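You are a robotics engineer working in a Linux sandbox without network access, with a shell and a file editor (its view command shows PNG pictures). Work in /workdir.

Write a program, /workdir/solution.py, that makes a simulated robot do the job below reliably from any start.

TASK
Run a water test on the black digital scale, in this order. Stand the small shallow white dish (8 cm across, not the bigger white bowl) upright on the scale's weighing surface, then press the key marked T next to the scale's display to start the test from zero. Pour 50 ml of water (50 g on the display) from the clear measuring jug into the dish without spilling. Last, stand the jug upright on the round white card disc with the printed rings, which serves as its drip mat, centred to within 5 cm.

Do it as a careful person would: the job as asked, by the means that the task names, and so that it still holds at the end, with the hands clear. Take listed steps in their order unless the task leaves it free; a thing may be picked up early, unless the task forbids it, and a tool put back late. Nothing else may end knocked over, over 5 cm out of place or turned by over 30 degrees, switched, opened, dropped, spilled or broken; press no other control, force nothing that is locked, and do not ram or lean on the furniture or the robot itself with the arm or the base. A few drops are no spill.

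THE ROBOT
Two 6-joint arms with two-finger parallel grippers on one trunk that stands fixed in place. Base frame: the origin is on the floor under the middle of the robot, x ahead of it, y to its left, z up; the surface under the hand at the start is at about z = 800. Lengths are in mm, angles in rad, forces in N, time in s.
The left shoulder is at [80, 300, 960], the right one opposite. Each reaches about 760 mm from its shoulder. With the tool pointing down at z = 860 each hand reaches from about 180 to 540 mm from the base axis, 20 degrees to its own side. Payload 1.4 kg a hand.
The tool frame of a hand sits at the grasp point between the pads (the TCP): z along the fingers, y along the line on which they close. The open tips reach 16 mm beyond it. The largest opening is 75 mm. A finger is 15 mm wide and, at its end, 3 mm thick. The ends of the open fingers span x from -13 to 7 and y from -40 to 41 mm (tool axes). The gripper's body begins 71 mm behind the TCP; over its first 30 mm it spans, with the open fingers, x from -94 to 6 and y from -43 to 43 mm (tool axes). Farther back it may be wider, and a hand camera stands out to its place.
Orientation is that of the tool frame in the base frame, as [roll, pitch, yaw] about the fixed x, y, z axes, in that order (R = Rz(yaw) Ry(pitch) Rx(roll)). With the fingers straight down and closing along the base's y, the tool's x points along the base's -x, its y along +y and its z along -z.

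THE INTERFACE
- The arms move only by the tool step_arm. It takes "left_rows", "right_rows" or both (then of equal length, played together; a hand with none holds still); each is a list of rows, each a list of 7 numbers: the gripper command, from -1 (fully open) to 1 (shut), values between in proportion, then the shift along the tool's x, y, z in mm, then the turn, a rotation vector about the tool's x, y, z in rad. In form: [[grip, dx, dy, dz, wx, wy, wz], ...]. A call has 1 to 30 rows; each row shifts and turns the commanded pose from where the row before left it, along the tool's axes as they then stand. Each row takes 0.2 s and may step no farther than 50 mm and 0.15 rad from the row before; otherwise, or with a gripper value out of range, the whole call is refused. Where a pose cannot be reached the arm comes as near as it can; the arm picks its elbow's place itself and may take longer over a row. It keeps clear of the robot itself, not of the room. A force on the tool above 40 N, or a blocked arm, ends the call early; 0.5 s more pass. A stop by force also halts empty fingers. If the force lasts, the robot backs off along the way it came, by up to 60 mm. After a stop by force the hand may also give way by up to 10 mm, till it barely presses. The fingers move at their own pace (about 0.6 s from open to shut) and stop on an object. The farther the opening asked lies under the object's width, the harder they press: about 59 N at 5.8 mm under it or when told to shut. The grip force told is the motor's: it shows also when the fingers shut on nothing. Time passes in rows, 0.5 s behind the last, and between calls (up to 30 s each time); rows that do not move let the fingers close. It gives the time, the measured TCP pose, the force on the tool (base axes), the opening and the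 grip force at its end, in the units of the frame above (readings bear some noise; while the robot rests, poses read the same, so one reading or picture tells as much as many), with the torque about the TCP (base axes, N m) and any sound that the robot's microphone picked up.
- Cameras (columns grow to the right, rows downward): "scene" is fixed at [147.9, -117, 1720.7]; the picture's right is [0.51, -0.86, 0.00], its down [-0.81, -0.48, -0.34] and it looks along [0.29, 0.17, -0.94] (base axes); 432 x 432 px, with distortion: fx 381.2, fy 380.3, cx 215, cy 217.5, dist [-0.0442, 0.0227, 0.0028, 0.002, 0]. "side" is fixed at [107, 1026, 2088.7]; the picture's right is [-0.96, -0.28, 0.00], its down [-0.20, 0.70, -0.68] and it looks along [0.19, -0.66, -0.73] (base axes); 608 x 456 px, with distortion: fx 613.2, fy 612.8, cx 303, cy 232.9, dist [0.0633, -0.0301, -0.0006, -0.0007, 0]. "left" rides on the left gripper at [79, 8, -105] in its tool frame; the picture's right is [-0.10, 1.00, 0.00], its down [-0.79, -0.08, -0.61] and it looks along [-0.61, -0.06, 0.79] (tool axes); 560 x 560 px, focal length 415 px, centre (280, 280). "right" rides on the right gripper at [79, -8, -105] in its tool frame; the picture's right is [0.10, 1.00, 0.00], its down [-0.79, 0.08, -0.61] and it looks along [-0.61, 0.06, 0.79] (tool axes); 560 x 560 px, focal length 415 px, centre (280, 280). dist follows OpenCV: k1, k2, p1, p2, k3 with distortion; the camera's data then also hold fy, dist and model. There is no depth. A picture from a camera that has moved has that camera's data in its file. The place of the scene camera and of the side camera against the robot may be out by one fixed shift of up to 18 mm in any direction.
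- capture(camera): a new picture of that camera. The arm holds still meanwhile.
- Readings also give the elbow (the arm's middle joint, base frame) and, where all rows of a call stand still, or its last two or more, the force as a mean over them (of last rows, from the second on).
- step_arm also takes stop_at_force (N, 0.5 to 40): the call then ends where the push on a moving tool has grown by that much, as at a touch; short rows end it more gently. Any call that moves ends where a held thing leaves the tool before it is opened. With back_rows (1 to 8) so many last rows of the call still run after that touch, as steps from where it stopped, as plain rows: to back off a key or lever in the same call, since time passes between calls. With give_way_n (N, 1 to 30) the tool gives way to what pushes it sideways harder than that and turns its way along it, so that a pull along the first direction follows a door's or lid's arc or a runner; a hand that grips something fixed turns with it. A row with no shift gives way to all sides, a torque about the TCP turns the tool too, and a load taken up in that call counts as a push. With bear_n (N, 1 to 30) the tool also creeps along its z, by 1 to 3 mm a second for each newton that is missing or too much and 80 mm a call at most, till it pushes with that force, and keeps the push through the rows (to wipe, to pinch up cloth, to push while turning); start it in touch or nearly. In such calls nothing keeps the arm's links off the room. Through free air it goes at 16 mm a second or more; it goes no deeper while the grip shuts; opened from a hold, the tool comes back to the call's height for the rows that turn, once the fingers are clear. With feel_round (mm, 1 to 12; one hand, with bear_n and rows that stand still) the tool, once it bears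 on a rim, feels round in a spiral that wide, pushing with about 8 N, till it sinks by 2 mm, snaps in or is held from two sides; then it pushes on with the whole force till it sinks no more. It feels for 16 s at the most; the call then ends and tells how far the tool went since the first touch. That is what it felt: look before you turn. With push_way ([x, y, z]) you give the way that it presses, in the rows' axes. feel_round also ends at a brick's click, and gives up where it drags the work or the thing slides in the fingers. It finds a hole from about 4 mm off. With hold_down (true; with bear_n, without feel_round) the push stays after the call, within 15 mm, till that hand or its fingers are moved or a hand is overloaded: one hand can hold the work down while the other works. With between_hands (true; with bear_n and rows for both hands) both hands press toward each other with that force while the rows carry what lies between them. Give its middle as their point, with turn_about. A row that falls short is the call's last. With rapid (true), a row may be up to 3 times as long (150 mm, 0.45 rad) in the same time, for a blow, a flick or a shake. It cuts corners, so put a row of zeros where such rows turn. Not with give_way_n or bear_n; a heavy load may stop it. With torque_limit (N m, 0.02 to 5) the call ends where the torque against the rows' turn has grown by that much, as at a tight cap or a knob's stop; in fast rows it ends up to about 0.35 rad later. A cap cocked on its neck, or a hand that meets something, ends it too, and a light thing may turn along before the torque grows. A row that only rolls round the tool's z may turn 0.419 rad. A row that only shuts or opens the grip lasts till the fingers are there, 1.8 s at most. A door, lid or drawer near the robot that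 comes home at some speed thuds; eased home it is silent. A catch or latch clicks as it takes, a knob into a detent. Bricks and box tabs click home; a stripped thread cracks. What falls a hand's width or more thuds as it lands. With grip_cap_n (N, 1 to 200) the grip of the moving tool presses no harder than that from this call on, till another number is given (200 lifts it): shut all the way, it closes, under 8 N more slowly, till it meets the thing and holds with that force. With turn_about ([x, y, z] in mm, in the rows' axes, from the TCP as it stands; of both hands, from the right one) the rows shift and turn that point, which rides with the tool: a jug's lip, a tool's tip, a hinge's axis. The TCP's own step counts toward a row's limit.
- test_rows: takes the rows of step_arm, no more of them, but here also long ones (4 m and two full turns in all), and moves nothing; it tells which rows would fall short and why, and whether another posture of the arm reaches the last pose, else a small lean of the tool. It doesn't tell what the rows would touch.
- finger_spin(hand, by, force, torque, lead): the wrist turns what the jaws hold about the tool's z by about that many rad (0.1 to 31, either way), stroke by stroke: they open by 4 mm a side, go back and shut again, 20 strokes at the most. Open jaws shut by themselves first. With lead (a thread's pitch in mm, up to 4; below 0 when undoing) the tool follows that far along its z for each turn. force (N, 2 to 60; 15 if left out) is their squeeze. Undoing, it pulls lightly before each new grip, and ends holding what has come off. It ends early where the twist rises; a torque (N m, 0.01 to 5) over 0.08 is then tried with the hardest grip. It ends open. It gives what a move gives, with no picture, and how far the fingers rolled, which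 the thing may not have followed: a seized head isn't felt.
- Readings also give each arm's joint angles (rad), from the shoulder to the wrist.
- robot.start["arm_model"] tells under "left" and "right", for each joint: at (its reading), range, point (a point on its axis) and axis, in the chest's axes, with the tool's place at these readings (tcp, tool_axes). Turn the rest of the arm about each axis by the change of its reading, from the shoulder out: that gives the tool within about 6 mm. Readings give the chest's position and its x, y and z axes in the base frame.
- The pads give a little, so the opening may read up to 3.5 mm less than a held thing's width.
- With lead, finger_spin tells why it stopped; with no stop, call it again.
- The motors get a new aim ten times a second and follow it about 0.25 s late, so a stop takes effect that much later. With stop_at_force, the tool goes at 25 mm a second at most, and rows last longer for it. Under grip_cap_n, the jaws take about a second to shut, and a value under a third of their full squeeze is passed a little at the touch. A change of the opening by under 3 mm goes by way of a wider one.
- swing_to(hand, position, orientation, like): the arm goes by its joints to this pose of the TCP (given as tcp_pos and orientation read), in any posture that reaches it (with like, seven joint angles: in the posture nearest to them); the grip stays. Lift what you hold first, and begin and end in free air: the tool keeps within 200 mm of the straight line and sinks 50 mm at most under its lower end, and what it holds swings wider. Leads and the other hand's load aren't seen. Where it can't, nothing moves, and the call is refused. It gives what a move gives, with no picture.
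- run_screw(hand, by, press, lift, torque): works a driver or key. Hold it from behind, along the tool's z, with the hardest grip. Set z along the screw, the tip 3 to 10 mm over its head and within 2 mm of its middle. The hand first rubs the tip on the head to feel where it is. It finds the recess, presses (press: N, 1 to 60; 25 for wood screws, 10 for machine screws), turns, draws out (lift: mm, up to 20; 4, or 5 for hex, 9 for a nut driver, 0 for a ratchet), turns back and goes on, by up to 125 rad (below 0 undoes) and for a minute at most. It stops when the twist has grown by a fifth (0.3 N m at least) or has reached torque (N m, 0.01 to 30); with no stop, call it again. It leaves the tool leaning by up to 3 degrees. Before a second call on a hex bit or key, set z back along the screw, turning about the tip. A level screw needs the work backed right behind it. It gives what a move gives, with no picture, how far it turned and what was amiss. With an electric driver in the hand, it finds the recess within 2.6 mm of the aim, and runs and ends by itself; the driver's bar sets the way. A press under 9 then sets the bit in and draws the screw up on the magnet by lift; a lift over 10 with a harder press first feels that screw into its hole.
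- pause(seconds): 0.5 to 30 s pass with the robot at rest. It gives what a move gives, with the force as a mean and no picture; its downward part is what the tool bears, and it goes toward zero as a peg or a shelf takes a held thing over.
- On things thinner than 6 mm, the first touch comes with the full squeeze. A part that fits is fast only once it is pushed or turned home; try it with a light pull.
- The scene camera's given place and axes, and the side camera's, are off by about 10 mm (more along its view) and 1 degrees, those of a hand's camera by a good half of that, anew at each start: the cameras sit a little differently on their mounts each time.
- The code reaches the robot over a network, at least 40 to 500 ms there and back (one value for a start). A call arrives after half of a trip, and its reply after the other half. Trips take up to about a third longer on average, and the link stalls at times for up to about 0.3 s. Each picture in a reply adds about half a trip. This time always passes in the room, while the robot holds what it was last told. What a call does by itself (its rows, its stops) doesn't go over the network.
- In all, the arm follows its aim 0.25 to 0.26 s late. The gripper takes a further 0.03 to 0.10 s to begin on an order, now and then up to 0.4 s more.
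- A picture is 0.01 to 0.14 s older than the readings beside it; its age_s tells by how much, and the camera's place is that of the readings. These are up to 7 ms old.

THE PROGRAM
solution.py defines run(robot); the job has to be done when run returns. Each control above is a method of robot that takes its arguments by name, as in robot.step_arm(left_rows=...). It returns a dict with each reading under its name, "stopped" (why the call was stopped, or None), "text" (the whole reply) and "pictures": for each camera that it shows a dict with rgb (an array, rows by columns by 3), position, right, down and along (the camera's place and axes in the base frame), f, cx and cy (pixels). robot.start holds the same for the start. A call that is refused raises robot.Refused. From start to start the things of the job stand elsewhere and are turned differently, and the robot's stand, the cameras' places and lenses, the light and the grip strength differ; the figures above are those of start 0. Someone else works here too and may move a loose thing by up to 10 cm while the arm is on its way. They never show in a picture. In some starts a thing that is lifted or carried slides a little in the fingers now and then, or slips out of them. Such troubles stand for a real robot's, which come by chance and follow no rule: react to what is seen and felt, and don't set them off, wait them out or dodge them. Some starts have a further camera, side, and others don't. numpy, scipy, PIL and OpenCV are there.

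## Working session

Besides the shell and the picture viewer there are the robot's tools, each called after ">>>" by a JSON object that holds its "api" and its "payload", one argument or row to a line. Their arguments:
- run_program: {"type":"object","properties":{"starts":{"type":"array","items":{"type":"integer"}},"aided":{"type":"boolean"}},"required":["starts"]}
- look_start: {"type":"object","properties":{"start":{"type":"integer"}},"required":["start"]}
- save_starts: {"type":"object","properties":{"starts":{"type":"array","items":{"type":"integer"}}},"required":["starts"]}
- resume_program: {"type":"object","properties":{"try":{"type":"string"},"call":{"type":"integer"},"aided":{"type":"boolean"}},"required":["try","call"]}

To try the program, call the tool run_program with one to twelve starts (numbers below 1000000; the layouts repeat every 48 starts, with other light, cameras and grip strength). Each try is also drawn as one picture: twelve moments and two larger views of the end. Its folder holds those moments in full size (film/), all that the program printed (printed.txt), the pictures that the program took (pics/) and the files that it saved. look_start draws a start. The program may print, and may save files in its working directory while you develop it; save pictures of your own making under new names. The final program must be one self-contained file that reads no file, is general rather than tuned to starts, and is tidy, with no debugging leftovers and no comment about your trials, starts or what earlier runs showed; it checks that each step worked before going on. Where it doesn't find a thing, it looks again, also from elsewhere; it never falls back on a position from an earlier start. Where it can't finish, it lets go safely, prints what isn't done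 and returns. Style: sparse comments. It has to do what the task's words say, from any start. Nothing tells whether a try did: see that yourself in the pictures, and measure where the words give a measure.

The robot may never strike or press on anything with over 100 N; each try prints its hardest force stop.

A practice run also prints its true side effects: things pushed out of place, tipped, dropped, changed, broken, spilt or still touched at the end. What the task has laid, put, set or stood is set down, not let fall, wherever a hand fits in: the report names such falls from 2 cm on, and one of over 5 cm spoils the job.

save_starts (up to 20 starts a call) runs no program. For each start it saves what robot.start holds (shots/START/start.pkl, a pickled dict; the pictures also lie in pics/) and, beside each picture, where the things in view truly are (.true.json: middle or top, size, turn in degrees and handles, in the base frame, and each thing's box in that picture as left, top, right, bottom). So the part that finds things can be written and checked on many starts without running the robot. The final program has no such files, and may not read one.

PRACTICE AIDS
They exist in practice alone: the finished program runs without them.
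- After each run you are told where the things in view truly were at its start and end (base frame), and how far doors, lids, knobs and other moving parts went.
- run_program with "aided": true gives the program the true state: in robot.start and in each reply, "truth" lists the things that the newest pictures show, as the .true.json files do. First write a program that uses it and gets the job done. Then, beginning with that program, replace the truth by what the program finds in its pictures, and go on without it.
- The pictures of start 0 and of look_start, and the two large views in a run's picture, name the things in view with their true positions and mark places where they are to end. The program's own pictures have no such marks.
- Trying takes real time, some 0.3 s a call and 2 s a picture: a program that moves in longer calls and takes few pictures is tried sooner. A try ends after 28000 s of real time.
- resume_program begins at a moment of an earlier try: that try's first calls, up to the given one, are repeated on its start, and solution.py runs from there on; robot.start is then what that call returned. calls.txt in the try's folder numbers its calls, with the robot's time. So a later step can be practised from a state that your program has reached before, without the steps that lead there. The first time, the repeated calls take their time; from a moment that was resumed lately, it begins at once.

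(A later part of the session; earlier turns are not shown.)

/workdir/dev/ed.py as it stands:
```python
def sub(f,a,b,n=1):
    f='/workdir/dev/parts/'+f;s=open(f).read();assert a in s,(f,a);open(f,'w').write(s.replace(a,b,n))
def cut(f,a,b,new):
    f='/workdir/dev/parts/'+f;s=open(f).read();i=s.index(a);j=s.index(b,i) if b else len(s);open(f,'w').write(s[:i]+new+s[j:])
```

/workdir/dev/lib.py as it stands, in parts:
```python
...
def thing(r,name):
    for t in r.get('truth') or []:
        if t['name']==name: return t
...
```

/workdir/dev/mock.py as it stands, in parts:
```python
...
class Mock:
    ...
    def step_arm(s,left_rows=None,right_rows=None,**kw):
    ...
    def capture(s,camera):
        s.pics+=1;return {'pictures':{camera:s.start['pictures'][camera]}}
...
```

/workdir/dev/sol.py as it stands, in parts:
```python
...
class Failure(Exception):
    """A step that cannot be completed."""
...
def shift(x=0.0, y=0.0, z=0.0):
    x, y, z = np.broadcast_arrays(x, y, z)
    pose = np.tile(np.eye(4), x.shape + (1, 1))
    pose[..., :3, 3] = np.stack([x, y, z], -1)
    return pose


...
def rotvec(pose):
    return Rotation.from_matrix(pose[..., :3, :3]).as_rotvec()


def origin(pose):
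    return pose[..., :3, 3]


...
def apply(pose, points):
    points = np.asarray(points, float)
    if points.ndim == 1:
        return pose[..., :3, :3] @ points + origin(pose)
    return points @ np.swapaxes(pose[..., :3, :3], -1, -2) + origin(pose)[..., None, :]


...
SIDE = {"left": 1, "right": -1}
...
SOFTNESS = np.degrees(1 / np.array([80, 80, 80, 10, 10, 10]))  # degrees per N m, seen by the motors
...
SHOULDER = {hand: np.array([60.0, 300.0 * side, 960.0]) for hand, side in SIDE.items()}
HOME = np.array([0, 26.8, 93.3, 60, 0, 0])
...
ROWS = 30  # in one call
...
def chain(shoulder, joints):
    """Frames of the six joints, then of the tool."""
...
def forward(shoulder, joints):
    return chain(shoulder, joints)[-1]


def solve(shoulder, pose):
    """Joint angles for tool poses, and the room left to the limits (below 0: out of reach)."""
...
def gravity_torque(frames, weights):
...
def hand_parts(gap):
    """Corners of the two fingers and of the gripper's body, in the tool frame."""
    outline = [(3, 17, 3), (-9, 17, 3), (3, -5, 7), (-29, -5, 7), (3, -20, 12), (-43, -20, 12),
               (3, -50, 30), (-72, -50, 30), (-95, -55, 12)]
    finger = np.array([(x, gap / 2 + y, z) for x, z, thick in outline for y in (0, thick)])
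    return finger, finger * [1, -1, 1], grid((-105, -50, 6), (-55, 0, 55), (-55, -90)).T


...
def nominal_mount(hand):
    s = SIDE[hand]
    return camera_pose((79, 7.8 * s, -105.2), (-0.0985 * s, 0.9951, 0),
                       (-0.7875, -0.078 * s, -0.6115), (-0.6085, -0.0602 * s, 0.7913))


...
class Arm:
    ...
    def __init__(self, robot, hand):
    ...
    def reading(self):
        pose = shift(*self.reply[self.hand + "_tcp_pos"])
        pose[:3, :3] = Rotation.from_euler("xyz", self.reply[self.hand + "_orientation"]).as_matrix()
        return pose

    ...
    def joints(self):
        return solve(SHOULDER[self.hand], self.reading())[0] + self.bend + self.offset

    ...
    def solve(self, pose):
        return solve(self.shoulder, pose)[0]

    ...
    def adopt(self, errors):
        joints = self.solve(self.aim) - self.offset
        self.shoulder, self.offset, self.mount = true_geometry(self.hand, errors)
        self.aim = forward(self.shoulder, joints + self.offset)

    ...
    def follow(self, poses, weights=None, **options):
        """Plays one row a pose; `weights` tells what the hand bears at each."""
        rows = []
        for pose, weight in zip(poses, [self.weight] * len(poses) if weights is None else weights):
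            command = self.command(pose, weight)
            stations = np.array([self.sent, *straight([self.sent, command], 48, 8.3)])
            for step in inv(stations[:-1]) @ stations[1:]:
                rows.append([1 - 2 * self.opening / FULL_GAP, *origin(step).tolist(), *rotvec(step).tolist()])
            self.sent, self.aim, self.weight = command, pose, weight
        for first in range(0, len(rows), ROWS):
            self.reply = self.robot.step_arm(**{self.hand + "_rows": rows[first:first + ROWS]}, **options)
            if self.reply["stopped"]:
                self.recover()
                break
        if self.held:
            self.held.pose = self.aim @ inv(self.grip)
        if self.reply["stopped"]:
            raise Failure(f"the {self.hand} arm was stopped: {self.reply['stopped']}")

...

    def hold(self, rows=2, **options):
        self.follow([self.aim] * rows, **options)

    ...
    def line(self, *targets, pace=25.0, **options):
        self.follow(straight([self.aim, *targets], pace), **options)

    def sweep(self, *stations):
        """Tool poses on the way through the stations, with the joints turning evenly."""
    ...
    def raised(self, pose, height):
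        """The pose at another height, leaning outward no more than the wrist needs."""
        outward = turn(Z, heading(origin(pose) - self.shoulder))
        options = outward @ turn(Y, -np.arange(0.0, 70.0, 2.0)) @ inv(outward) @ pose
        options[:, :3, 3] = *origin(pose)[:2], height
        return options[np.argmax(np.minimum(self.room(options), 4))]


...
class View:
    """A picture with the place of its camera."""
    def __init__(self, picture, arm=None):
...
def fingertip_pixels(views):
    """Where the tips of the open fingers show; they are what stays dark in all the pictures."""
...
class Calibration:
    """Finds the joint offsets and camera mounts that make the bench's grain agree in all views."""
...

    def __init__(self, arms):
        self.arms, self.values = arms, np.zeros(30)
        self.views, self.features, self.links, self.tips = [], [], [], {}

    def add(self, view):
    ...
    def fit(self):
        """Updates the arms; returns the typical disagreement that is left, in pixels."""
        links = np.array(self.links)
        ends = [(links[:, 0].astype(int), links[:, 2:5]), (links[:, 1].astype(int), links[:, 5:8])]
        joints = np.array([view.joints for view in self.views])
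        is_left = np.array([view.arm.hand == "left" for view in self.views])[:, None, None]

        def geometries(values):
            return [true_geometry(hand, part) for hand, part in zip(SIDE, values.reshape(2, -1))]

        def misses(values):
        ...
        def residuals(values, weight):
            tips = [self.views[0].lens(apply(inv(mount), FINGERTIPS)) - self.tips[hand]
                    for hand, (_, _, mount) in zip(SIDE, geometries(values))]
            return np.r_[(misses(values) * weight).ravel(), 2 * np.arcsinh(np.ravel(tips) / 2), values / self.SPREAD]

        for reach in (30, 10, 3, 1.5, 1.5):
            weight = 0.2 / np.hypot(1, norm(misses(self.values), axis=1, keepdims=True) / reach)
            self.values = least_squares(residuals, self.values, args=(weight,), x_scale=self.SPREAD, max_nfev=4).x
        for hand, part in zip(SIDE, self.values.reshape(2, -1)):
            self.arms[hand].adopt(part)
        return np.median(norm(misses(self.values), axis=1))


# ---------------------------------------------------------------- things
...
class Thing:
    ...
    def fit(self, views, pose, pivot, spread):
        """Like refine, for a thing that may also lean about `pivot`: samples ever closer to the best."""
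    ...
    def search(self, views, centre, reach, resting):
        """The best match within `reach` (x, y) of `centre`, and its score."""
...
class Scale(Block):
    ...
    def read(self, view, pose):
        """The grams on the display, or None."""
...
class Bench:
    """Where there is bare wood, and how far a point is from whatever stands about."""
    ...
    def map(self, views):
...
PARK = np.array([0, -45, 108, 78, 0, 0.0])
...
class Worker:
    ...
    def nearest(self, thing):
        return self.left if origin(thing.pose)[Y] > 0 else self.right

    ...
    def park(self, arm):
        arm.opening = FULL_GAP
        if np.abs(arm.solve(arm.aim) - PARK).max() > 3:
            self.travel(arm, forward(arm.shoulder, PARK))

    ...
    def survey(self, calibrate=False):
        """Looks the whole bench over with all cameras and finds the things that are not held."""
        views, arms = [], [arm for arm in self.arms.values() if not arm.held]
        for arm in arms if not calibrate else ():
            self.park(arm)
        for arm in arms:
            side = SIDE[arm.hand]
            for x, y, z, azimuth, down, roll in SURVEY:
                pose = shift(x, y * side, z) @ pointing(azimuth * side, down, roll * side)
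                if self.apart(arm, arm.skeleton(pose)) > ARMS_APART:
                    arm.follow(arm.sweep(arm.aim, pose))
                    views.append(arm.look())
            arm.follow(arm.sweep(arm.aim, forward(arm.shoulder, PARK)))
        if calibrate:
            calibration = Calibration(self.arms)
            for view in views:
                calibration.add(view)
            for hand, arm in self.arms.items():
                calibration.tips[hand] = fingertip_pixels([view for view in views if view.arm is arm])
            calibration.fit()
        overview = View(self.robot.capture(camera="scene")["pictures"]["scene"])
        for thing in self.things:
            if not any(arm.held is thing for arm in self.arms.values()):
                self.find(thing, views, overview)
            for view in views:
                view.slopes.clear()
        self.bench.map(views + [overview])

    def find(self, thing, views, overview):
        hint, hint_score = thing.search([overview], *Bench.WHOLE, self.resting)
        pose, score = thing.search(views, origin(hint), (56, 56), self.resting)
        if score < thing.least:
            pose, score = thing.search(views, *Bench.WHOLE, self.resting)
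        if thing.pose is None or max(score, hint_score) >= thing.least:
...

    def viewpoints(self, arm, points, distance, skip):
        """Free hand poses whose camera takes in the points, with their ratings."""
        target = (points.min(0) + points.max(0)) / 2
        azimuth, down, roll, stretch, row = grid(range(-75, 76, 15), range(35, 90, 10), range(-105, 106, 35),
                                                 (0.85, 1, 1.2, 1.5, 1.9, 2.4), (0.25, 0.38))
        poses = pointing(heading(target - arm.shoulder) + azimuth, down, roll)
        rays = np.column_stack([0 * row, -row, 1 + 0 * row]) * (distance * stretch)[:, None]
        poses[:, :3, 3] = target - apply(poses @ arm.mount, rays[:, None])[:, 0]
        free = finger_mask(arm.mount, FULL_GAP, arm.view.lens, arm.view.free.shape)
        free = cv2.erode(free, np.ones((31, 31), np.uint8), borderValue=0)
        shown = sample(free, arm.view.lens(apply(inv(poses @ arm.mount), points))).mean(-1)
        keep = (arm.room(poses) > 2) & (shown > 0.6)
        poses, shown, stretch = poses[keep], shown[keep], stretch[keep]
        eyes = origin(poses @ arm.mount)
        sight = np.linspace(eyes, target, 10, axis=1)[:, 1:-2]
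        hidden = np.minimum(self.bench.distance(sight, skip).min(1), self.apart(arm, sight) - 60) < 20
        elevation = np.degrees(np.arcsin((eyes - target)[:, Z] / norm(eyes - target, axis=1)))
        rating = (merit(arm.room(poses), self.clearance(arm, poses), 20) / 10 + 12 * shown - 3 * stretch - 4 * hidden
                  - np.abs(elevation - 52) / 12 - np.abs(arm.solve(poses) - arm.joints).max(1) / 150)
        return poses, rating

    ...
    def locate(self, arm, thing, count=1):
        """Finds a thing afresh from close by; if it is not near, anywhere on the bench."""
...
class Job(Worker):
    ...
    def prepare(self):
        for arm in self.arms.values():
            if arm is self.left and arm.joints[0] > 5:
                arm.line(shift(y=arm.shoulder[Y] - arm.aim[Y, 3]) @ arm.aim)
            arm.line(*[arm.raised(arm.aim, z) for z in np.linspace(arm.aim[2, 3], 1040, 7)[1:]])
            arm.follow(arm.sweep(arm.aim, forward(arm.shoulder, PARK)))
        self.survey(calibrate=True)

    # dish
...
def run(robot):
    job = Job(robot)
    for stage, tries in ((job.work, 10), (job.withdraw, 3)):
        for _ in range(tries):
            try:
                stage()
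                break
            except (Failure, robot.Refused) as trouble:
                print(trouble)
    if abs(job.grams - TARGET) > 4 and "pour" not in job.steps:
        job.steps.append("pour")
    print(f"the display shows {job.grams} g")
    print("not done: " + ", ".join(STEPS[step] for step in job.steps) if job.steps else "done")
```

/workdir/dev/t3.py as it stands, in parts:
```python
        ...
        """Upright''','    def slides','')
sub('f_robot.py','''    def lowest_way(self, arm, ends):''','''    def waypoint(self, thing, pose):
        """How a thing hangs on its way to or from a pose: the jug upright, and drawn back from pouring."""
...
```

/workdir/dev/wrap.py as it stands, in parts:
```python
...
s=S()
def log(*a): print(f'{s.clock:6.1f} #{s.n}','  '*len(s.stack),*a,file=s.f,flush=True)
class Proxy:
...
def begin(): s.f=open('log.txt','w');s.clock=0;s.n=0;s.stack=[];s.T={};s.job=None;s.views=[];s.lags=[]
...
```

>>> {"api": "run_program", "payload": {
  "starts": [361,410,460,509],
  "aided": true
}}

```text
start 361: the program ran to its end; ended at 354 s after 197 calls; force stops 0; side effects: none; picture: runs/051_start361/film.png
truly, at the start (base frame, mm): dip dish middle [477.0, 291.0, 815.0], turned -83.0 degrees; kitchen scale pan top [658.0, 90.0, 818.0], turned -90.0 degrees; kitchen scale tare button middle [554.0, 35.0, 819.0], slid to -0.0 (shut 0.0, open 2.0); measuring jug middle [440.0, -305.0, 872.0], turned -27.0 degrees; braiding disc middle [644.0, -197.0, 801.0], turned 12.0 degrees; gift box lid middle [645.0, 305.0, 824.0], turned -86.0 degrees; gift box middle [645.0, 305.0, 815.0], turned -86.0 degrees; spray bottle middle [405.0, 575.0, 935.0], turned -180.0 degrees; sponge middle [515.0,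 575.0, 816.0]; spray bottle trigger middle [442.0, 575.0, 1025.0], turned to -0.0 degrees (shut 0.0, open 20.0); silver bangle middle [645.0, 480.0, 804.0], turned -90.0 degrees; kitchen scale middle [640.0, 90.0, 809.0], turned -90.0 degrees; crimp bead packet middle [795.0, -96.0, 802.0], turned -90.0 degrees; eye pin bag middle [818.0, -158.0, 801.0], turned -90.0 degrees; resin pendant middle [713.0, 423.0, 803.0], turned -30.0 degrees; bead bowl middle [795.0, -360.0, 826.0], turned -90.0 degrees
truly, at the end (base frame, mm): dip dish middle [642.0, 78.0, 833.0], turned -122.0 degrees; kitchen scale pan top [658.0, 90.0, 818.0], turned -90.0 degrees; kitchen scale tare button middle [554.0, 35.0, 819.0], slid to -0.0 (shut 0.0, open 2.0); measuring jug middle [638.0, -202.0, 874.0], turned -107.0 degrees; braiding disc middle [644.0, -197.0, 801.0], turned 12.0 degrees; spray bottle trigger middle [442.0, 575.0, 1025.0], turned to -0.0 degrees (shut 0.0, open 20.0); spray bottle middle [405.0, 575.0, 935.0], turned -180.0 degrees
truly, parts that move: kitchen scale tare button slides from 0 (shut) to 2 (open) mm: -0 at the start, -0 to 1 on the way, -0 at the end; spray bottle trigger turns from 0 (shut) to 20 (open) degrees: -0 at the start, -0 to -0 on the way, -0 at the end; tweezer leg turns from 0 (shut) to 8 (open) degrees: -0 at the start, -0 to -0 on the way, -0 at the end; head pin bag zip turns from 0 (shut) to 80 (open) degrees: -0 at the start, -0 to -0 on the way, -0 at the end; amber bracelet first link turns from 0 (shut) to 100 (open) degrees: -0 at the start, -0 to -0 on the way, -0 at the end; dark bracelet last link turns from 0 (shut) to 100 (open) degrees: -0 at the start, -0 to -0 on the way, -0 at the end; green bag zip turns from 0 (shut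) to 80 (open) degrees: -0 at the start, -0 to -0 on the way, -0 at the end
the display shows 50 g
done

start 410: the program ran to its end; ended at 367 s after 219 calls; force stops 0; side effects: none; picture: runs/051_start410/film.png
truly, at the start (base frame, mm): dip dish middle [381.0, 201.0, 815.0], turned 13.0 degrees; kitchen scale pan top [658.0, 40.0, 818.0], turned -90.0 degrees; kitchen scale tare button middle [554.0, -15.0, 819.0], slid to -0.0 (shut 0.0, open 2.0); measuring jug middle [450.0, -161.0, 872.0], turned 46.0 degrees; braiding disc middle [624.0, -144.0, 801.0], turned -156.0 degrees; spray bottle middle [405.0, 525.0, 935.0], turned -180.0 degrees; gift box lid middle [645.0, 255.0, 824.0], turned -86.0 degrees; gift box middle [645.0, 255.0, 815.0], turned -86.0 degrees; sponge middle [515.0, 525.0, 816.0]; spray bottle trigger middle [442.0, 525.0, 1025.0], turned to -0.0 degrees (shut 0.0, open 20.0); silver bangle middle [645.0, 430.0, 804.0], turned -90.0 degrees; resin pendant middle [713.0, 373.0, 803.0], turned -30.0 degrees; copper wire reel middle [740.0, 285.0, 810.0], turned -90.0 degrees; silver ring middle [715.0, 430.0, 803.0], turned -90.0 degrees; kitchen scale middle [640.0, 40.0, 809.0], turned -90.0 degrees; steel bench block middle [645.0, -570.0, 810.0], turned -85.0 degrees
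truly, at the end (base frame, mm): dip dish middle [650.0, 43.0, 833.0], turned 7.0 degrees; kitchen scale pan top [658.0, 40.0, 818.0], turned -90.0 degrees; kitchen scale tare button middle [554.0, -15.0, 819.0], slid to -0.0 (shut 0.0, open 2.0); measuring jug middle [621.0, -152.0, 874.0], turned -112.0 degrees; braiding disc middle [624.0, -144.0, 801.0], turned -156.0 degrees; spray bottle trigger middle [442.0, 525.0, 1025.0], turned to -0.0 degrees (shut 0.0, open 20.0); spray bottle middle [405.0, 525.0, 935.0], turned -180.0 degrees
truly, parts that move: kitchen scale tare button slides from 0 (shut) to 2 (open) mm: -0 at the start, -0 to 1.5 on the way, -0 at the end; spray bottle trigger turns from 0 (shut) to 20 (open) degrees: -0 at the start, -0 to -0 on the way, -0 at the end; tweezer leg turns from 0 (shut) to 8 (open) degrees: -0 at the start, -0 to -0 on the way, -0 at the end; amber bracelet second link turns from 0 (shut) to 100 (open) degrees: -0 at the start, -0 to -0 on the way, -0 at the end; head pin bag zip turns from 0 (shut) to 80 (open) degrees: -0 at the start, -0 to -0 on the way, -0 at the end; dark bracelet last link turns from 0 (shut) to 100 (open) degrees: -0 at the start, -0 to -0 on the way, -0 at the end; green bag zip turns from 0 (shut) to 80 (open) degrees: -0 at the start, -0 to -0 on the way, -0 at the end
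the display shows 50 g
done

start 460: the program ran to its end; ended at 401 s after 261 calls; force stops 0; side effects: none; picture: runs/051_start460/film.png
truly, at the start (base frame, mm): dip dish middle [392.0, 215.0, 815.0], turned -169.0 degrees; kitchen scale pan top [658.0, 40.0, 818.0], turned -90.0 degrees; kitchen scale tare button middle [554.0, -15.0, 819.0], slid to -0.0 (shut 0.0, open 2.0); measuring jug middle [409.0, -244.0, 872.0], turned 93.0 degrees; braiding disc middle [688.0, -152.0, 801.0], turned 8.0 degrees; spray bottle middle [405.0, 525.0, 935.0], turned -180.0 degrees; gift box lid middle [645.0, 255.0, 824.0], turned -86.0 degrees; gift box middle [645.0, 255.0, 815.0], turned -86.0 degrees; sponge middle [515.0, 525.0, 816.0]; silver bangle middle [645.0, 430.0, 804.0], turned -90.0 degrees; steel bench block middle [645.0, -570.0, 810.0], turned -85.0 degrees; eye pin middle [793.0, -204.0, 801.0], turned -87.0 degrees; bead bowl middle [795.0, -410.0, 826.0], turned -90.0 degrees; resin pendant middle [713.0, 373.0, 803.0], turned -30.0 degrees; eye pin bag middle [818.0, -208.0, 801.0], turned -90.0 degrees; crimp bead packet middle [795.0, -146.0, 802.0], turned -90.0 degrees
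truly, at the end (base frame, mm): dip dish middle [650.0, 41.0, 833.0], turned 168.0 degrees; kitchen scale pan top [658.0, 40.0, 818.0], turned -90.0 degrees; kitchen scale tare button middle [554.0, -15.0, 819.0], slid to -0.0 (shut 0.0, open 2.0); measuring jug middle [678.0, -157.0, 874.0], turned -114.0 degrees; braiding disc middle [688.0, -152.0, 801.0], turned 8.0 degrees; spray bottle middle [405.0, 525.0, 935.0], turned -180.0 degrees
truly, parts that move: kitchen scale tare button slides from 0 (shut) to 2 (open) mm: -0 at the start, -0 to 0.8 on the way, -0 at the end; eye pin bag zip turns from 0 (shut) to 80 (open) degrees: -0 at the start, -0 to -0 on the way, -0 at the end; tweezer leg turns from 0 (shut) to 8 (open) degrees: -0 at the start, -0 to -0 on the way, -0 at the end; amber bracelet fifth link turns from 0 (shut) to 100 (open) degrees: 0 at the start, 0 to 0 on the way, 0 at the end; dark bracelet last link turns from 0 (shut) to 100 (open) degrees: -0 at the start, -0 to -0 on the way, -0 at the end; green bag zip turns from 0 (shut) to 80 (open) degrees: -0 at the start, -0 to -0 on the way, -0 at the end; head pin bag zip turns from 0 (shut) to 80 (open) degrees: -0 at the start, -0 to -0 on the way, -0 at the end; amber bracelet first link turns from 0 (shut) to 100 (open) degrees: -0 at the start, -0 to -0 on the way, -0 at the end
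the display shows 50 g
done

start 509: the program ran to its end; ended at 406 s after 228 calls; force stops 0; side effects: none; picture: runs/051_start509/film.png
truly, at the start (base frame, mm): dip dish middle [433.0, 126.0, 815.0], turned 14.0 degrees; kitchen scale pan top [658.0, 40.0, 818.0], turned -90.0 degrees; kitchen scale tare button middle [554.0, -15.0, 819.0], slid to -0.0 (shut 0.0, open 2.0); measuring jug middle [391.0, -309.0, 872.0], turned -112.0 degrees; braiding disc middle [664.0, -215.0, 801.0], turned 123.0 degrees; spray bottle middle [405.0, 525.0, 935.0], turned -180.0 degrees; gift box lid middle [645.0, 255.0, 824.0], turned -86.0 degrees; gift box middle [645.0, 255.0, 815.0], turned -86.0 degrees; sponge middle [515.0, 525.0, 816.0]; spray bottle trigger middle [442.0, 525.0, 1025.0], turned to -0.0 degrees (shut 0.0, open 20.0); silver bangle middle [645.0, 430.0, 804.0], turned -90.0 degrees; steel bench block middle [645.0, -570.0, 810.0], turned -85.0 degrees; bead bowl middle [795.0, -410.0, 826.0], turned -90.0 degrees; resin pendant middle [713.0, 373.0, 803.0], turned -30.0 degrees; eye pin bag middle [818.0, -208.0, 801.0], turned -90.0 degrees; crimp bead packet middle [795.0, -146.0, 802.0], turned -90.0 degrees
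truly, at the end (base frame, mm): dip dish middle [651.0, 42.0, 833.0], turned 17.0 degrees; kitchen scale pan top [658.0, 40.0, 818.0], turned -90.0 degrees; kitchen scale tare button middle [554.0, -15.0, 819.0], slid to -0.0 (shut 0.0, open 2.0); measuring jug middle [660.0, -224.0, 874.0], turned -110.0 degrees; braiding disc middle [664.0, -215.0, 801.0], turned 123.0 degrees; spray bottle trigger middle [442.0, 525.0, 1025.0], turned to -0.0 degrees (shut 0.0, open 20.0); spray bottle middle [405.0, 525.0, 935.0], turned -180.0 degrees
truly, parts that move: kitchen scale tare button slides from 0 (shut) to 2 (open) mm: -0 at the start, -0 to 2 on the way, -0 at the end; spray bottle trigger turns from 0 (shut) to 20 (open) degrees: -0 at the start, -0 to -0 on the way, -0 at the end; eye pin bag zip turns from 0 (shut) to 80 (open) degrees: -0 at the start, -0 to -0 on the way, -0 at the end; tweezer leg turns from 0 (shut) to 8 (open) degrees: -0 at the start, -0 to -0 on the way, -0 at the end; amber bracelet first link turns from 0 (shut) to 100 (open) degrees: -0 at the start, -0 to -0 on the way, -0 at the end; amber bracelet second link turns from 0 (shut) to 100 (open) degrees: -0 at the start, -0 to -0 on the way, -0 at the end; dark bracelet last link turns from 0 (shut) to 100 (open) degrees: -0 at the start, -0 to -0 on the way, -0 at the end; green bag zip turns from 0 (shut) to 80 (open) degrees: -0 at the start, -0 to -0 on the way, -0 at the end
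the dish is not where it was
the display shows 49 g
done
```

```bash
cd /workdir/dev; python brief.py 051 | cut -c1-230; grep -h " cal " ../runs/04[3-9]*/log.txt ../runs/05*/log.txt | awk '{print $4}' | sort -n | tr '\n' ' '; echo; python - <<'E'
import ast,re,collections
src=open('sol.py').read();t=ast.parse(src)
names=collections.Counter(re.findall(r'[A-Za-z_]\w*',src))
for n in ast.walk(t):
    if isinstance(n,(ast.FunctionDef,ast.ClassDef)) and names[n.name]<2: print('unused',n.name)
    if isinstance(n,ast.Name) and isinstance(n.ctx,ast.Store) and names[n.id]<2: print('unused',n.id,n.lineno)
    if isinstance(n,ast.Attribute) and isinstance(n.ctx,ast.Store) and names[n.attr]<2: print('unused',n.attr)
    if isinstance(n,ast.FunctionDef):
        loads={x.id for x in ast.walk(n) if isinstance(x,ast.Name) and isinstance(x.ctx,ast.Load)}
        st={x.id for x in ast.walk(n) if isinstance(x,ast.Name) and isinstance(x.ctx,ast.Store)}|{a.arg for a in n.args.args}
        u=st-loads-{'_','self'}
        if u: print(n.name,u)
print([i+1 for i,l in enumerate(src.split('\n')) if len(l)>120], '\n\n\n\n' in src)
E
python -m pyflakes sol.py 2>&1 | head -3; grep -n "tolerance=\|tries=\|rest=\|degrees=4\|least=5\|widen=\|count=36\|count=1" sol.py
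```

```text
== 051_start361
   354.1 #197 END lag [(47, -28, 175), (48, -38, 179)] m [(39, -25, 122), (39, -25, 130)] rss 495
   min sscale:0.79 sdish:0.63 sdisc:0.81 sjug:0.41 sNone:0.67 fdish:0.63 fjug:0.46 | err seardi:4#75 gras:5#116 carr:8#65 meas:4#69 rele:5#183 searsc:4#88 searju:2#189 | onset ('2', '52.7') [('50', '49.2')]
== 051_start410
   366.8 #219 END lag [(45, -40, 196), (45, -37, 197)] m [(34, -25, 151), (34, -25, 162)] rss 481
   min sscale:0.78 sdish:0.74 sdisc:0.77 sjug:0.43 sNone:0.45 fdish:0.59 fjug:0.38 | err seardi:3#146 gras:8#114 carr:11#116 meas:7#68 rele:7#71 searsc:3#86 searju:2#96 | onset ('4', '51.8') [('50', '48.5')]
== 051_start460
   401.0 #261 END lag [(46, -39, 238), (46, -38, 239)] m [(32, -22, 175), (34, -22, 192)] rss 471
   min sscale:0.78 sdish:0.66 sdisc:0.81 sjug:0.39 sNone:0.52 fdish:0.67 fjug:0.38 | err seardi:3#173 gras:5#168 carr:6#245 meas:3#66 rele:9#143 searsc:3#85 searju:2#253 | onset ('3', '52.8') [('50', '47.5')]
== 051_start509
   132.2 #61 FAIL the dish is not where it was
   229.7 #115 TEXT left hand out of reach, approached as far as the arm can: row 26 (row 26: the arm would meet the robot's body; short by 17.0 mm and 0.
   405.6 #228 END lag [(47, -22, 205), (48, -21, 210)] m [(48, -21, 210), (46, -20, 206)] rss 475
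   min sscale:0.78 sdish:0.75 sdisc:0.82 sjug:0.47 sNone:0.51 fdish:0.68 fjug:0.44 | err seardi:4#90 gras:4#132 carr:6#85 meas:6#84 rele:8#135 searsc:4#103 searju:2#220 | onset ('10', '53.8') [('49', '50.2')]
0.65 0.65 0.67 0.69 0.70 0.70 0.72 0.73 0.74 0.75 0.75 0.75 0.76 0.77 0.78 0.78 0.79 0.80 0.81 0.81 0.84 0.84 0.86 0.88 0.88 0.88 0.90 0.95 1.08 
edges {'detailed', 'eye'}
orient {'views'}
doubt {'views', 'pose'}
edges {'detailed', 'eye'}
edges {'detailed', 'eye'}
edges {'detailed', 'eye'}
edges {'detailed', 'eye'}
edges {'eye'}
[] True
python3.13: No module named pyflakes
90:def straight(stations, pace, degrees=4.0):
99:def bowed(a, b, bow, pace, degrees=4.0):
341:    def settle(self, tolerance=1.5, tries=4):
348:    def look(self, rest=2):
570:def ring(radius, z, sign=1, count=36):
584:def flanks(low, high, radii, eye, count, widen=1.0):
898:def merit(room, clearance, least=5.0):
1050:    def locate(self, arm, thing, count=1):
1069:        pose, score = thing.refine([arm.look(rest=0)], expected, thing.slides)
```

```bash
cd /workdir/dev; grep -h "TEXT" ../runs/0[2-5]*/log.txt | grep -v "heard" | cut -c1-175 | tail -8; grep -n "#11[2-9] \|#12[0-3] " ../runs/051_start509/log.txt | cut -c1-150; cat > exp3.py <<'E'
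import wrap,sol,numpy as np
from wrap import *
def run(robot):
    begin();s.drops={}
    j=Job(Proxy(robot));arm=j.left
    def show(t): print(t,origin(arm.reading())-origin(arm.sent),np.degrees(rotvec(inv(arm.sent)@arm.reading())))
    if arm.joints[0] > 5: arm.line(shift(y=arm.shoulder[Y] - arm.aim[Y, 3]) @ arm.aim);show('a');print(arm.reply['text'][:700])
    arm.line(*[arm.raised(arm.aim, z) for z in np.linspace(arm.aim[2, 3], 1040, 7)[1:]]);show('b');print(arm.reply['text'][:700]);print(list(arm.reply));print(origin(arm.aim),arm.joints)
    arm.follow(arm.sweep(arm.aim, forward(arm.shoulder, PARK)));show('c')
    arm.follow(arm.sweep(arm.aim, forward(arm.shoulder, HOME+[0,-20,0,20,0,0])));show('d')
    print(robot.start['left_tcp_pos'],robot.start['left_joint angles'])
E
cat > ../solution.py <<'E'
import sys; sys.path.insert(0,'/workdir/dev')
from exp3 import run
E
```

```text
2791.4 #1388          TEXT right hand out of reach, approached as far as the arm can: row 11 (row 11: joint 4 at its end (1 is at the shoulder); short by 11.0 mm and 0.052 rad
3366.8 #1669          TEXT right hand out of reach, approached as far as the arm can: row 11 (row 11: joint 4 at its end (1 is at the shoulder); short by 10.0 mm and 0.052 rad
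3394.5 #1690          TEXT right hand out of reach, approached as far as the arm can: row 14 (row 14: joint 4 at its end (1 is at the shoulder); short by 6.0 mm and 0.052 rad)
3856.6 #1916          TEXT right hand out of reach, approached as far as the arm can: row 14 (row 14: joint 4 at its end (1 is at the shoulder); short by 3.0 mm and 0.035 rad)
3942.7 #1950          TEXT right hand out of reach, approached as far as the arm can: row 11 (row 11: joint 4 at its end (1 is at the shoulder); short by 9.0 mm and 0.035 rad)
3970.5 #1971          TEXT right hand out of reach, approached as far as the arm can: row 14 (row 14: joint 4 at its end (1 is at the shoulder); short by 9.0 mm and 0.105 rad)
   2.4 #1    TEXT left hand out of reach, approached as far as the arm can: row 9 (row 9: the arm would meet the robot's body; short by 18.0 mm and 0.0 rad)
 229.7 #115          TEXT left hand out of reach, approached as far as the arm can: row 26 (row 26: the arm would meet the robot's body; short by 17.0 mm and 0.017 rad)
59: 218.2 #113        search jug 0.57 err [0.6 0.5 0.5] tilt 0/0 yaw -1
60: 218.2 #113      shift_jug right  
61: 218.2 #113        grasp right jug  left
62: 229.7 #115          TEXT left hand out of reach, approached as far as the arm can: row 26 (row 26: the arm would meet the robot's body; short by 1
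63: 230.9 #118            refine jug 0.57 err [2.9 0.7 0.5] tilt 0/0 yaw -1
64: 233.5 #120            refine jug 0.57 err [2.7 1.  0.5] tilt 0/0 yaw -1
65: 235.6 #122            refine jug 0.56 err [2.4 1.4 0.5] tilt 0/0 yaw -1
```

>>> {"api": "run_program", "payload": {
  "starts": [16],
  "aided": true
}}

```text
start 16: the program ran to its end; ended at 11 s after 4 calls; force stops 0; side effects: none; picture: runs/052_start16/film.png
truly, at the start (base frame, mm): dip dish middle [521.0, 403.0, 815.0], turned -84.0 degrees; kitchen scale pan top [658.0, 140.0, 818.0], turned -90.0 degrees; kitchen scale tare button middle [554.0, 85.0, 819.0], slid to -0.0 (shut 0.0, open 2.0); measuring jug middle [500.0, -166.0, 872.0], turned -89.0 degrees; braiding disc middle [661.0, -62.0, 801.0], turned 80.0 degrees; spray bottle middle [405.0, 625.0, 935.0], turned -180.0 degrees; sponge middle [515.0, 625.0, 816.0]; chasing hammer middle [373.0, -697.0, 812.0], turned 88.0 degrees; steel bench block middle [645.0, -470.0, 810.0], turned -85.0 degrees; order card middle [485.0, -635.0, 800.0], turned -87.0 degrees; silver bangle middle [645.0, 530.0, 804.0], turned -90.0 degrees; rubber stamp middle [640.0, -580.0, 839.0], turned -10.0 degrees
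truly, at the end (base frame, mm): dip dish middle [521.0, 403.0, 815.0], turned -84.0 degrees; kitchen scale pan top [658.0, 140.0, 818.0], turned -90.0 degrees; kitchen scale tare button middle [554.0, 85.0, 819.0], slid to -0.0 (shut 0.0, open 2.0); measuring jug middle [500.0, -166.0, 872.0], turned -89.0 degrees; braiding disc middle [661.0, -62.0, 801.0], turned 80.0 degrees; spray bottle middle [405.0, 625.0, 935.0], turned -180.0 degrees; chasing hammer middle [373.0, -697.0, 812.0], turned 88.0 degrees; gift box lid middle [645.0, 355.0, 824.0], turned -86.0 degrees; gift box middle [645.0, 355.0, 815.0], turned -86.0 degrees; steel bench block middle [645.0, -470.0, 810.0], turned -85.0 degrees; order card middle [485.0, -635.0, 800.0], turned -87.0 degrees; sponge middle [515.0, 625.0, 816.0]; kitchen scale middle [640.0, 140.0, 809.0], turned -90.0 degrees; silver bangle middle [645.0, 530.0, 804.0], turned -90.0 degrees; rubber stamp middle [640.0, -580.0, 839.0], turned -10.0 degrees
truly, parts that move: kitchen scale tare button slides from 0 (shut) to 2 (open) mm: -0 at the start, -0 to -0 on the way, -0 at the end
a [ 3.4 19.2 -0.8] [ 0.3 -0.3  0.3]
clock: 2.4
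left_tcp_pos: [217.8, 317.0, 885.3]
left_orientation: [-3.136, -0.017, 3.141]
left_force: [0.9, 1.0, 0.2]
left_ft_torque: [-0.02, -0.05, -0.05]
left_finger_gap: 75.0
left_grasp_force: 0.0
left_joint angles: [-0.086, -0.178, 0.0, 2.375, 0.962, 1.567, -0.086]
left_elbow: [33.1, 298.0, 1220.1]
left hand out of reach, approached as far as the arm can: row 9 (row 9: the arm would meet the robot's body; short by 18.0 mm and 0.0 rad)
right_tcp_pos: [306.4, -300.1, 884.3]
right_orientation: [-3.135, 0.004, -3.131]
right_force: [0.0, -0.8, 0.1]
right_ft_torque: [-0.03, 0.03, 0.0]
right_finger_gap: 75.0
right_grasp_force: 0.0
right_joint angles: [0.005, 0.14, 0.0, 2.065, 0.934, 1.578, -0.00
b [ 0.1 18.9 -2.7] [-0.1  0.6  0.1]
clock: 5.7
left_tcp_pos: [219.2, 316.9, 1040.3]
left_orientation: [-3.142, 0.197, -3.14]
left_force: [0.7, -0.2, -4.3]
left_ft_torque: [0.06, -0.06, -0.01]
left_finger_gap: 75.0
left_grasp_force: 0.1
left_joint angles: [-0.099, -0.401, 0.0, 1.883, 1.463, 1.552, -0.096]
left_elbow: [-23.0, 292.2, 1203.0]
right_tcp_pos: [306.4, -300.1, 884.3]
right_orientation: [-3.135, 0.004, -3.131]
right_force: [-0.1, 0.5, -0.2]
right_ft_torque: [0.02, -0.02, -0.01]
right_finger_gap: 75.0
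right_grasp_force: 0.1
right_joint angles: [0.005, 0.14, 0.0, 2.065, 0.934, 1.578, -0.003]
right_elbow: [116.9, -300.1, 1220.9]
left joints allow a turn about the tool's z of: [1.92, -1.92]
chest position: [-0.2, -0.0, 960
['stopped', 'text', 'clock', 'left_tcp_pos', 'left_orientation', 'left_force', 'left_ft_torque', 'left_finger_gap', 'left_grasp_force', 'left_joint angles', 'left_elbow', 'right_tcp_pos', 'right_orientation', 'right_force', 'right_ft_torque', 'right_finger_gap', 'right_grasp_force', 'right_joint angles', 'right_elbow', "left joints allow a turn about the tool's z of", 'chest position', 'chest axes', 'truth', 'pictures']
[ 219.  300. 1040.] [  5.8 -23.1 107.9  83.8   1.    5.5]
c [-0.4 18.9 -2.4] [-0.3  0.6 -0.4]
d [-1.6 18.7  1.1] [0.5 0.1 0.1]
[219.0, 510.9, 887.1] [-0.798, 0.152, 0.0, 2.042, 0.953, 1.581, -0.794]
```

```bash
cd /workdir/dev; python - <<'E'
from ed import *
cut('b_arm.py','''        for first in range(0, len(rows), ROWS):''','''    def hold(self''','''        short = False
        for first in range(0, len(rows), ROWS):
            self.reply = self.robot.step_arm(**{self.hand + "_rows": rows[first:first + ROWS]}, **options)
            short |= "out of reach" in self.reply["text"]
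            if self.reply["stopped"]:
                break
        if self.reply["stopped"] or short:
            self.recover(np.linspace(0, self.gap > 1.5, 9) if self.reply["stopped"] else np.ones(1))
        if self.held:
            self.held.pose = self.aim @ inv(self.grip)
        if self.reply["stopped"]:
            raise Failure(f"the {self.hand} arm was stopped: {self.reply['stopped']}")

    def recover(self, shares):
        """A stop or a short row resets the command; the tool hangs under it by one of these shares of the load."""
        joints, weights = solve(SHOULDER[self.hand], self.reading())[0], self.weight * shares
        load = gravity_torque(chain(self.shoulder, joints), [(6, self.weight_at, 1)])
        commands = forward(SHOULDER[self.hand], joints - np.outer(weights, SOFTNESS * load))
        choice = np.argmin(np.abs(commands[:, 2, 3] - self.reading()[2, 3] - self.aim[2, 3] + self.pose[2, 3]))
        self.sent, self.weight, self.aim = commands[choice], weights[choice], self.pose
        self.wanted, self.trim, self.sense = self.joints - self.offset, np.zeros(6), np.zeros(6)

''')
sub('g_job.py','''                arm.line(shift(y=arm.shoulder[Y] - arm.aim[Y, 3]) @ arm.aim)
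''','''                x, y, _ = origin(arm.aim)
                arm.line(shift(max(260 - x, 0), arm.shoulder[Y] - y) @ arm.aim)
''')
sub('g_job.py','''        self.survey(calibrate=True)
''','''        for thing in self.survey(calibrate=True):
            self.locate(self.nearest(thing), thing, 3)
            self.park(self.nearest(thing))
''')
sub('f_robot.py','''"""Looks the whole bench over with all cameras and finds the things that are not held."""
        views, arms = [], [arm''','''"""Looks the whole bench over with all cameras; returns the things that it has missed."""
        views, arms = [], [arm''')
cut('f_robot.py','''        if calibrate:
            calibration =''','''    def viewpoints''','''        if calibrate:
            Calibration(self.arms, views).fit()
        overview = View(self.robot.capture(camera="scene")["pictures"]["scene"])
        held = [arm.held for arm in self.arms.values()]
        missed = [thing for thing in self.things if thing not in held and not self.find(thing, views, overview)]
        self.bench.map(views + [overview])
        return missed

    def find(self, thing, views, overview):
        hint, hint_score = thing.search([overview], *Bench.WHOLE, self.resting)
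        pose, score = thing.search(views, origin(hint), (56, 56), self.resting)
        if score < thing.least:
            pose, score = thing.search(views, *Bench.WHOLE, self.resting)
        if thing.pose is None or max(score, hint_score) >= thing.least:
            thing.pose = hint if score < min(thing.least, hint_score) else pose
        for view in views:
            view.slopes.clear()
        return score >= thing.least

''')
sub('c_view.py','''    def __init__(self, arms):
        self.arms, self.values = arms, np.zeros(30)
        self.views, self.features, self.links, self.tips = [], [], [], {}
''','''    def __init__(self, arms, views):
        self.arms, self.values = arms, np.zeros(30)
        self.views, self.features, self.links = [], [], []
        self.tips = {hand: fingertip_pixels([view for view in views if view.arm is arms[hand]]) for hand in arms}
        for view in views:
            self.add(view)
        if len(self.links) < 60:
            raise Failure("the hand cameras see too little of the bench")
''')
sub('c_view.py','''        """Updates the arms; returns the typical disagreement that is left, in pixels."""
''','')
sub('c_view.py','''        for hand, part in zip(SIDE, self.values.reshape(2, -1)):
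            self.arms[hand].adopt(part)
        return np.median(norm(misses(self.values), axis=1))
''','''        for hand, part in zip(SIDE, self.values.reshape(2, -1)):
            self.arms[hand].adopt(part)
        if np.median(norm(misses(self.values), axis=1)) > 3:
            raise Failure("the hand cameras' pictures do not agree")
''')
sub('g_job.py','except (Failure, robot.Refused) as trouble:','except Exception as trouble:')
E
grep -n "Calibration" *.py | grep -v "good_\|^sol.py"; tail -c 200 parts/d_things.py | cat -A | tail -5; cat build.sh; sed -n 70,100p mock.py
```

```text
cal1.py:6:    arms,sc,V,T,out=views(s);c=Calibration(arms)
cal2.py:8:        arms,sc,V,T,out=views(s);c=Calibration(arms)
cal2.py:38:    S=Calibration.SPREAD;x0=C[s];two=lambda v:np.where(isl[:,None],v[:6],v[6:12])
cal3.py:27:    return np.r_[m.ravel()*.3,np.array(tp).ravel()/1.,v/Calibration.SPREAD]
cal4.py:18:        return np.r_[m.ravel()*.3,np.array(tp).ravel()/1.,v/Calibration.SPREAD]
mock.py:71:Calibration.add=Calibration.fit=lambda *a:0;sol.fingertip_pixels=lambda v:0
wrap.py:94:    hook(Calibration,'fit',lambda c,r:(log(f'cal {r:.2f}',c.values),pickle.dump(c.values,open('cal.pkl','wb'))),True)
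(2.5)[::3]$
        pose = poses[np.argmax(self.score(views, poses, 2.5, False))]$
        poses = pose @ turn(Z, np.arange(0, 360, 2.5))$
        return poses[np.argmax(self.score(views, poses, 2.5))]$
$
cd /workdir/dev/parts; cat [a-y]_*.py > ../sol.py
Scale.read=lambda *a:min(M.grams,50)
Calibration.add=Calibration.fit=lambda *a:0;sol.fingertip_pixels=lambda v:0
def fakebare(view,pts):
    b=pts[...,0]>M.T['kitchen scale pan']['top'][0]-340
    for n,t in M.T.items():
        if 'size' in t and 'centre' in t and n not in('measuring jug','dip dish','braiding disc','gift box lid'): b&=norm(pts[...,:2]-t['centre'][:2],axis=-1)>max(t['size'][:2])/2
    return b&(pts[...,0]<M.T['kitchen scale pan']['top'][0]+200)
sol.bare_wood=fakebare
init=Job.__init__
def init2(self,r): init(self,r);r.job=self
Job.__init__=init2
def go(n,moves={}):
    global M
    M=Mock(n,moves);t=time.time()
    import io,contextlib;o=io.StringIO()
    try:
        with contextlib.redirect_stdout(o): run(M)
    except Exception: traceback.print_exc()
    print(n,o.getvalue().replace('the display shows 50 g\n','').strip()[:150].replace('\n','|'),M.job.pourer and M.job.pourer.hand[0],'sh',M.shifts,'t',round(M.t),'cpu',round(time.time()-t),'dish',(M.P['dish'][:2,3]-M.T['kitchen scale pan']['top'][:2]).round(),'off',round(norm((M.P['jug']-M.P['disc'])[:2,3])),' '.join(f'{k}:{v[0]}{v[1][:3]}' for k,v in M.worst.items()))
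if __name__=='__main__':
    for n in map(int,sys.argv[1:]): go(n)
```

```bash
cd /workdir/dev; python - <<'E'
s=open('parts/d_things.py').read().rstrip('\n')+'\n';open('parts/d_things.py','w').write(s)
s=open('wrap.py').read().replace("log(f'cal {r:.2f}',c.values)","log('cal',len(c.links),c.values)");open('wrap.py','w').write(s)
s=open('mock.py').read().replace("Calibration.add=Calibration.fit=lambda *a:0;","Calibration.__init__=Calibration.fit=lambda *a:None;");open('mock.py','w').write(s)
E
sh build.sh; python - <<'E'
src=open('/workdir/dev/sol.py').read()
import re
print([i+1 for i,l in enumerate(src.split('\n')) if len(l)>120], '\n\n\n\n' in src, [src[m.start()-3:m.start()] for m in re.finditer('# -----',src)])
E
timeout 500 python mock.py 16 29 2>&1 | tail -3
cat > exp3.py <<'E'
import wrap,sol,numpy as np
from wrap import *
def run(robot):
    begin();s.drops={}
    j=Job(Proxy(robot));arm=j.left
    def show(t): print(t,origin(arm.reading())-origin(arm.sent),np.degrees(rotvec(inv(arm.sent)@arm.reading())),[l[:130] for l in arm.reply['text'].split('\n') if 'reach' in l])
    a=arm.aim;b=shift(-10,y=arm.shoulder[Y] - arm.aim[Y, 3]) @ arm.aim
    rec=arm.recover;arm.recover=lambda s:None
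    arm.line(b,a);show('mid-call short, no resync')
    arm.recover=rec
    arm.line(b);show('end short')
    arm.line(a);show('back')
    arm.line(shift(41,arm.shoulder[Y] - arm.aim[Y, 3])@a);show('260')
    arm.line(*[arm.raised(arm.aim, z) for z in np.linspace(arm.aim[2, 3], 1040, 7)[1:]]);show('b')
    arm.follow(arm.sweep(arm.aim, forward(arm.shoulder, PARK)));show('c')
E
```

```text
[] False ['\n\n\n', '\n\n\n', '\n\n\n', '\n\n\n', '\n\n\n', '\n\n\n', '\n\n\n']
16 done l sh 2 t 462 cpu 7 dish [-0.  0.] off 4 room:3rel aim:3rel table:4gra arms:178gra clutter:57pre things:5car lag:-44car heldclut:20car v:-26car z:-41car jug:13pou
29 done r sh 1 t 351 cpu 5 dish [-0.  0.] off 4 room:3rel aim:4 table:4gra arms:173pou clutter:51car things:4car lag:-44car heldclut:27car v:-14car z:-41car jug:14car
```

>>> {"api": "run_program", "payload": {
  "starts": [16],
  "aided": true
}}

```text
start 16: the program ran to its end; ended at 14 s after 6 calls; force stops 0; side effects: none; picture: runs/053_start16/film.png
truly, at the start (base frame, mm): dip dish middle [521.0, 403.0, 815.0], turned -84.0 degrees; kitchen scale pan top [658.0, 140.0, 818.0], turned -90.0 degrees; kitchen scale tare button middle [554.0, 85.0, 819.0], slid to -0.0 (shut 0.0, open 2.0); measuring jug middle [500.0, -166.0, 872.0], turned -89.0 degrees; braiding disc middle [661.0, -62.0, 801.0], turned 80.0 degrees; spray bottle middle [405.0, 625.0, 935.0], turned -180.0 degrees; sponge middle [515.0, 625.0, 816.0]; chasing hammer middle [373.0, -697.0, 812.0], turned 88.0 degrees; steel bench block middle [645.0, -470.0, 810.0], turned -85.0 degrees; order card middle [485.0, -635.0, 800.0], turned -87.0 degrees; silver bangle middle [645.0, 530.0, 804.0], turned -90.0 degrees; rubber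 stamp middle [640.0, -580.0, 839.0], turned -10.0 degrees
truly, at the end (base frame, mm): dip dish middle [521.0, 403.0, 815.0], turned -84.0 degrees; kitchen scale pan top [658.0, 140.0, 818.0], turned -90.0 degrees; kitchen scale tare button middle [554.0, 85.0, 819.0], slid to -0.0 (shut 0.0, open 2.0); measuring jug middle [500.0, -166.0, 872.0], turned -89.0 degrees; braiding disc middle [661.0, -62.0, 801.0], turned 80.0 degrees; chasing hammer middle [373.0, -697.0, 812.0], turned 88.0 degrees; steel bench block middle [645.0, -470.0, 810.0], turned -85.0 degrees; order card middle [485.0, -635.0, 800.0], turned -87.0 degrees; spray bottle middle [405.0, 625.0, 935.0], turned -180.0 degrees; rubber stamp middle [640.0, -580.0, 839.0], turned -10.0 degrees
truly, parts that move: kitchen scale tare button slides from 0 (shut) to 2 (open) mm: -0 at the start, -0 to -0 on the way, -0 at the end
mid-call short, no resync [  -7.4 -180.2   -0.5] [ 0.4 -0.3  0.2] ["left hand out of reach, approached as far as the arm can: row 8 (row 8: the arm would meet the robot's body; short by 12.0 mm and "]
end short [-0. -0. -0.] [ 0.  0. -0.] ["left hand out of reach, approached as far as the arm can: row 1 (row 1: the arm would meet the robot's body; short by 28.0 mm and "]
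back [-6.2 -3.3 -0.6] [ 0.2  0.1 -0.5] []
260 [-8.2 -0.1 -1.1] [-0.1  0.3 -0.2] []
b [-1.9 -0.5 -3.2] [0. 1. 0.] []
c [-3.2 -1.1  1.7] [ 0.1  0.6 -0.3] []
```

```bash
cd /workdir/dev; python - <<'E'
import pickle,glob,numpy as np,sol
from sol import *
np.set_printoptions(suppress=True,precision=0,linewidth=170)
V={d['n']:d for d in pickle.load(open('/workdir/runs/051_start509/views.pkl','rb'))}
d=V[min(k for k in V if k>115)];print(d['n'],d['hand'],d['joints'],origin(d['tool']),d['tool'][:3,2]*100,origin(d['camera']))
F=chain(SHOULDER['left'],d['joints']);print([origin(f) for f in F])
# nearest approach of all logged view poses to the body
R=[]
for f in glob.glob('/workdir/runs/0[45]*/views.pkl'):
    for e in pickle.load(open(f,'rb')):
        P=apply(e['tool'],np.vstack([*hand_parts(75),origin(nominal_mount(e['hand']))]))
        R.append((round(P[:,0].min()),f[14:27],e['n'],e['hand'][0],e['joints'].round(),P[P[:,0].argmin()].round()))
R.sort(key=lambda r:r[0]);seen=set();k=0
for r in R:
    key=tuple((r[4]/6).round())
    if key in seen: continue
    seen.add(key);print(r);k+=1
    if k>12: break
E
sed -n 113,118p ../runs/051_start509/calls.txt
```

```text
117 left [-98.  30.  53.  79. -40. -96.] [  65. -175. 1064.] [ 61. -34. -71.] [ -68. -148. 1096.]
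[array([ 60., 300., 960.]), array([ 57., 280., 960.]), array([  39.,  150., 1189.]), array([   7.,  -83., 1279.]), array([   3., -107., 1209.]), array([   3., -107., 1209.]), array([  69., -170., 1063.])]
(-61, '051_start509/', 117, 'l', array([-98.,  30.,  53.,  79., -40., -96.]), array([ -61., -147., 1090.]))
(-28, '044_start11/v', 125, 'l', array([-107.,  -25.,  115.,   64.,  -50.,  -97.]), array([ -28.,   81., 1067.]))
(-12, '046_start39/v', 219, 'r', array([ 98., -25., 116.,  74.,  52., 103.]), array([ -12.,  -71., 1063.]))
(97, '040_start19/v', 121, 'r', array([ 57., -63., 135.,  73.,  31., -27.]), array([  97., -290., 1041.]))
(101, '040_start19/v', 98, 'r', array([ 53., -63., 136.,  71.,  29., -31.]), array([ 101., -289., 1041.]))
(121, '040_start19/v', 117, 'r', array([-22., -53., 128.,  72., -18.,  83.]), array([ 121., -366., 1068.]))
(124, '040_start19/v', 94, 'r', array([-21., -53., 129.,  71., -17.,  84.]), array([ 124., -366., 1067.]))
(126, '047_start191/', 279, 'l', array([-71.,   1.,  93.,  49., -22., -21.]), array([ 126.,   36., 1083.]))
(149, '046_start6/vi', 122, 'l', array([-25., -18.,  95.,  59.,  33., -44.]), array([ 149.,  145., 1199.]))
(155, '049_start81/v', 98, 'r', array([ 40., -14.,  91.,  82.,   9.,  91.]), array([ 155.,  -61., 1185.]))
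(156, '040_start22/v', 1952, 'r', array([  2., -15.,  89.,  88.,   2.,  -1.]), array([ 156., -313., 1171.]))
(164, '050_start312/', 106, 'r', array([ 51., -26., 120.,  61.,  24., -29.]), array([ 164., -187., 1072.]))
(171, '040_start22/v', 1445, 'r', array([ -1., -11.,  88.,  87.,   1.,   1.]), array([ 171., -312., 1164.]))
113 218.5 s capture
114 223.4 s step_arm
115 229.7 s step_arm
116 230.9 s step_arm
117 231.3 s capture
118 231.8 s capture
```

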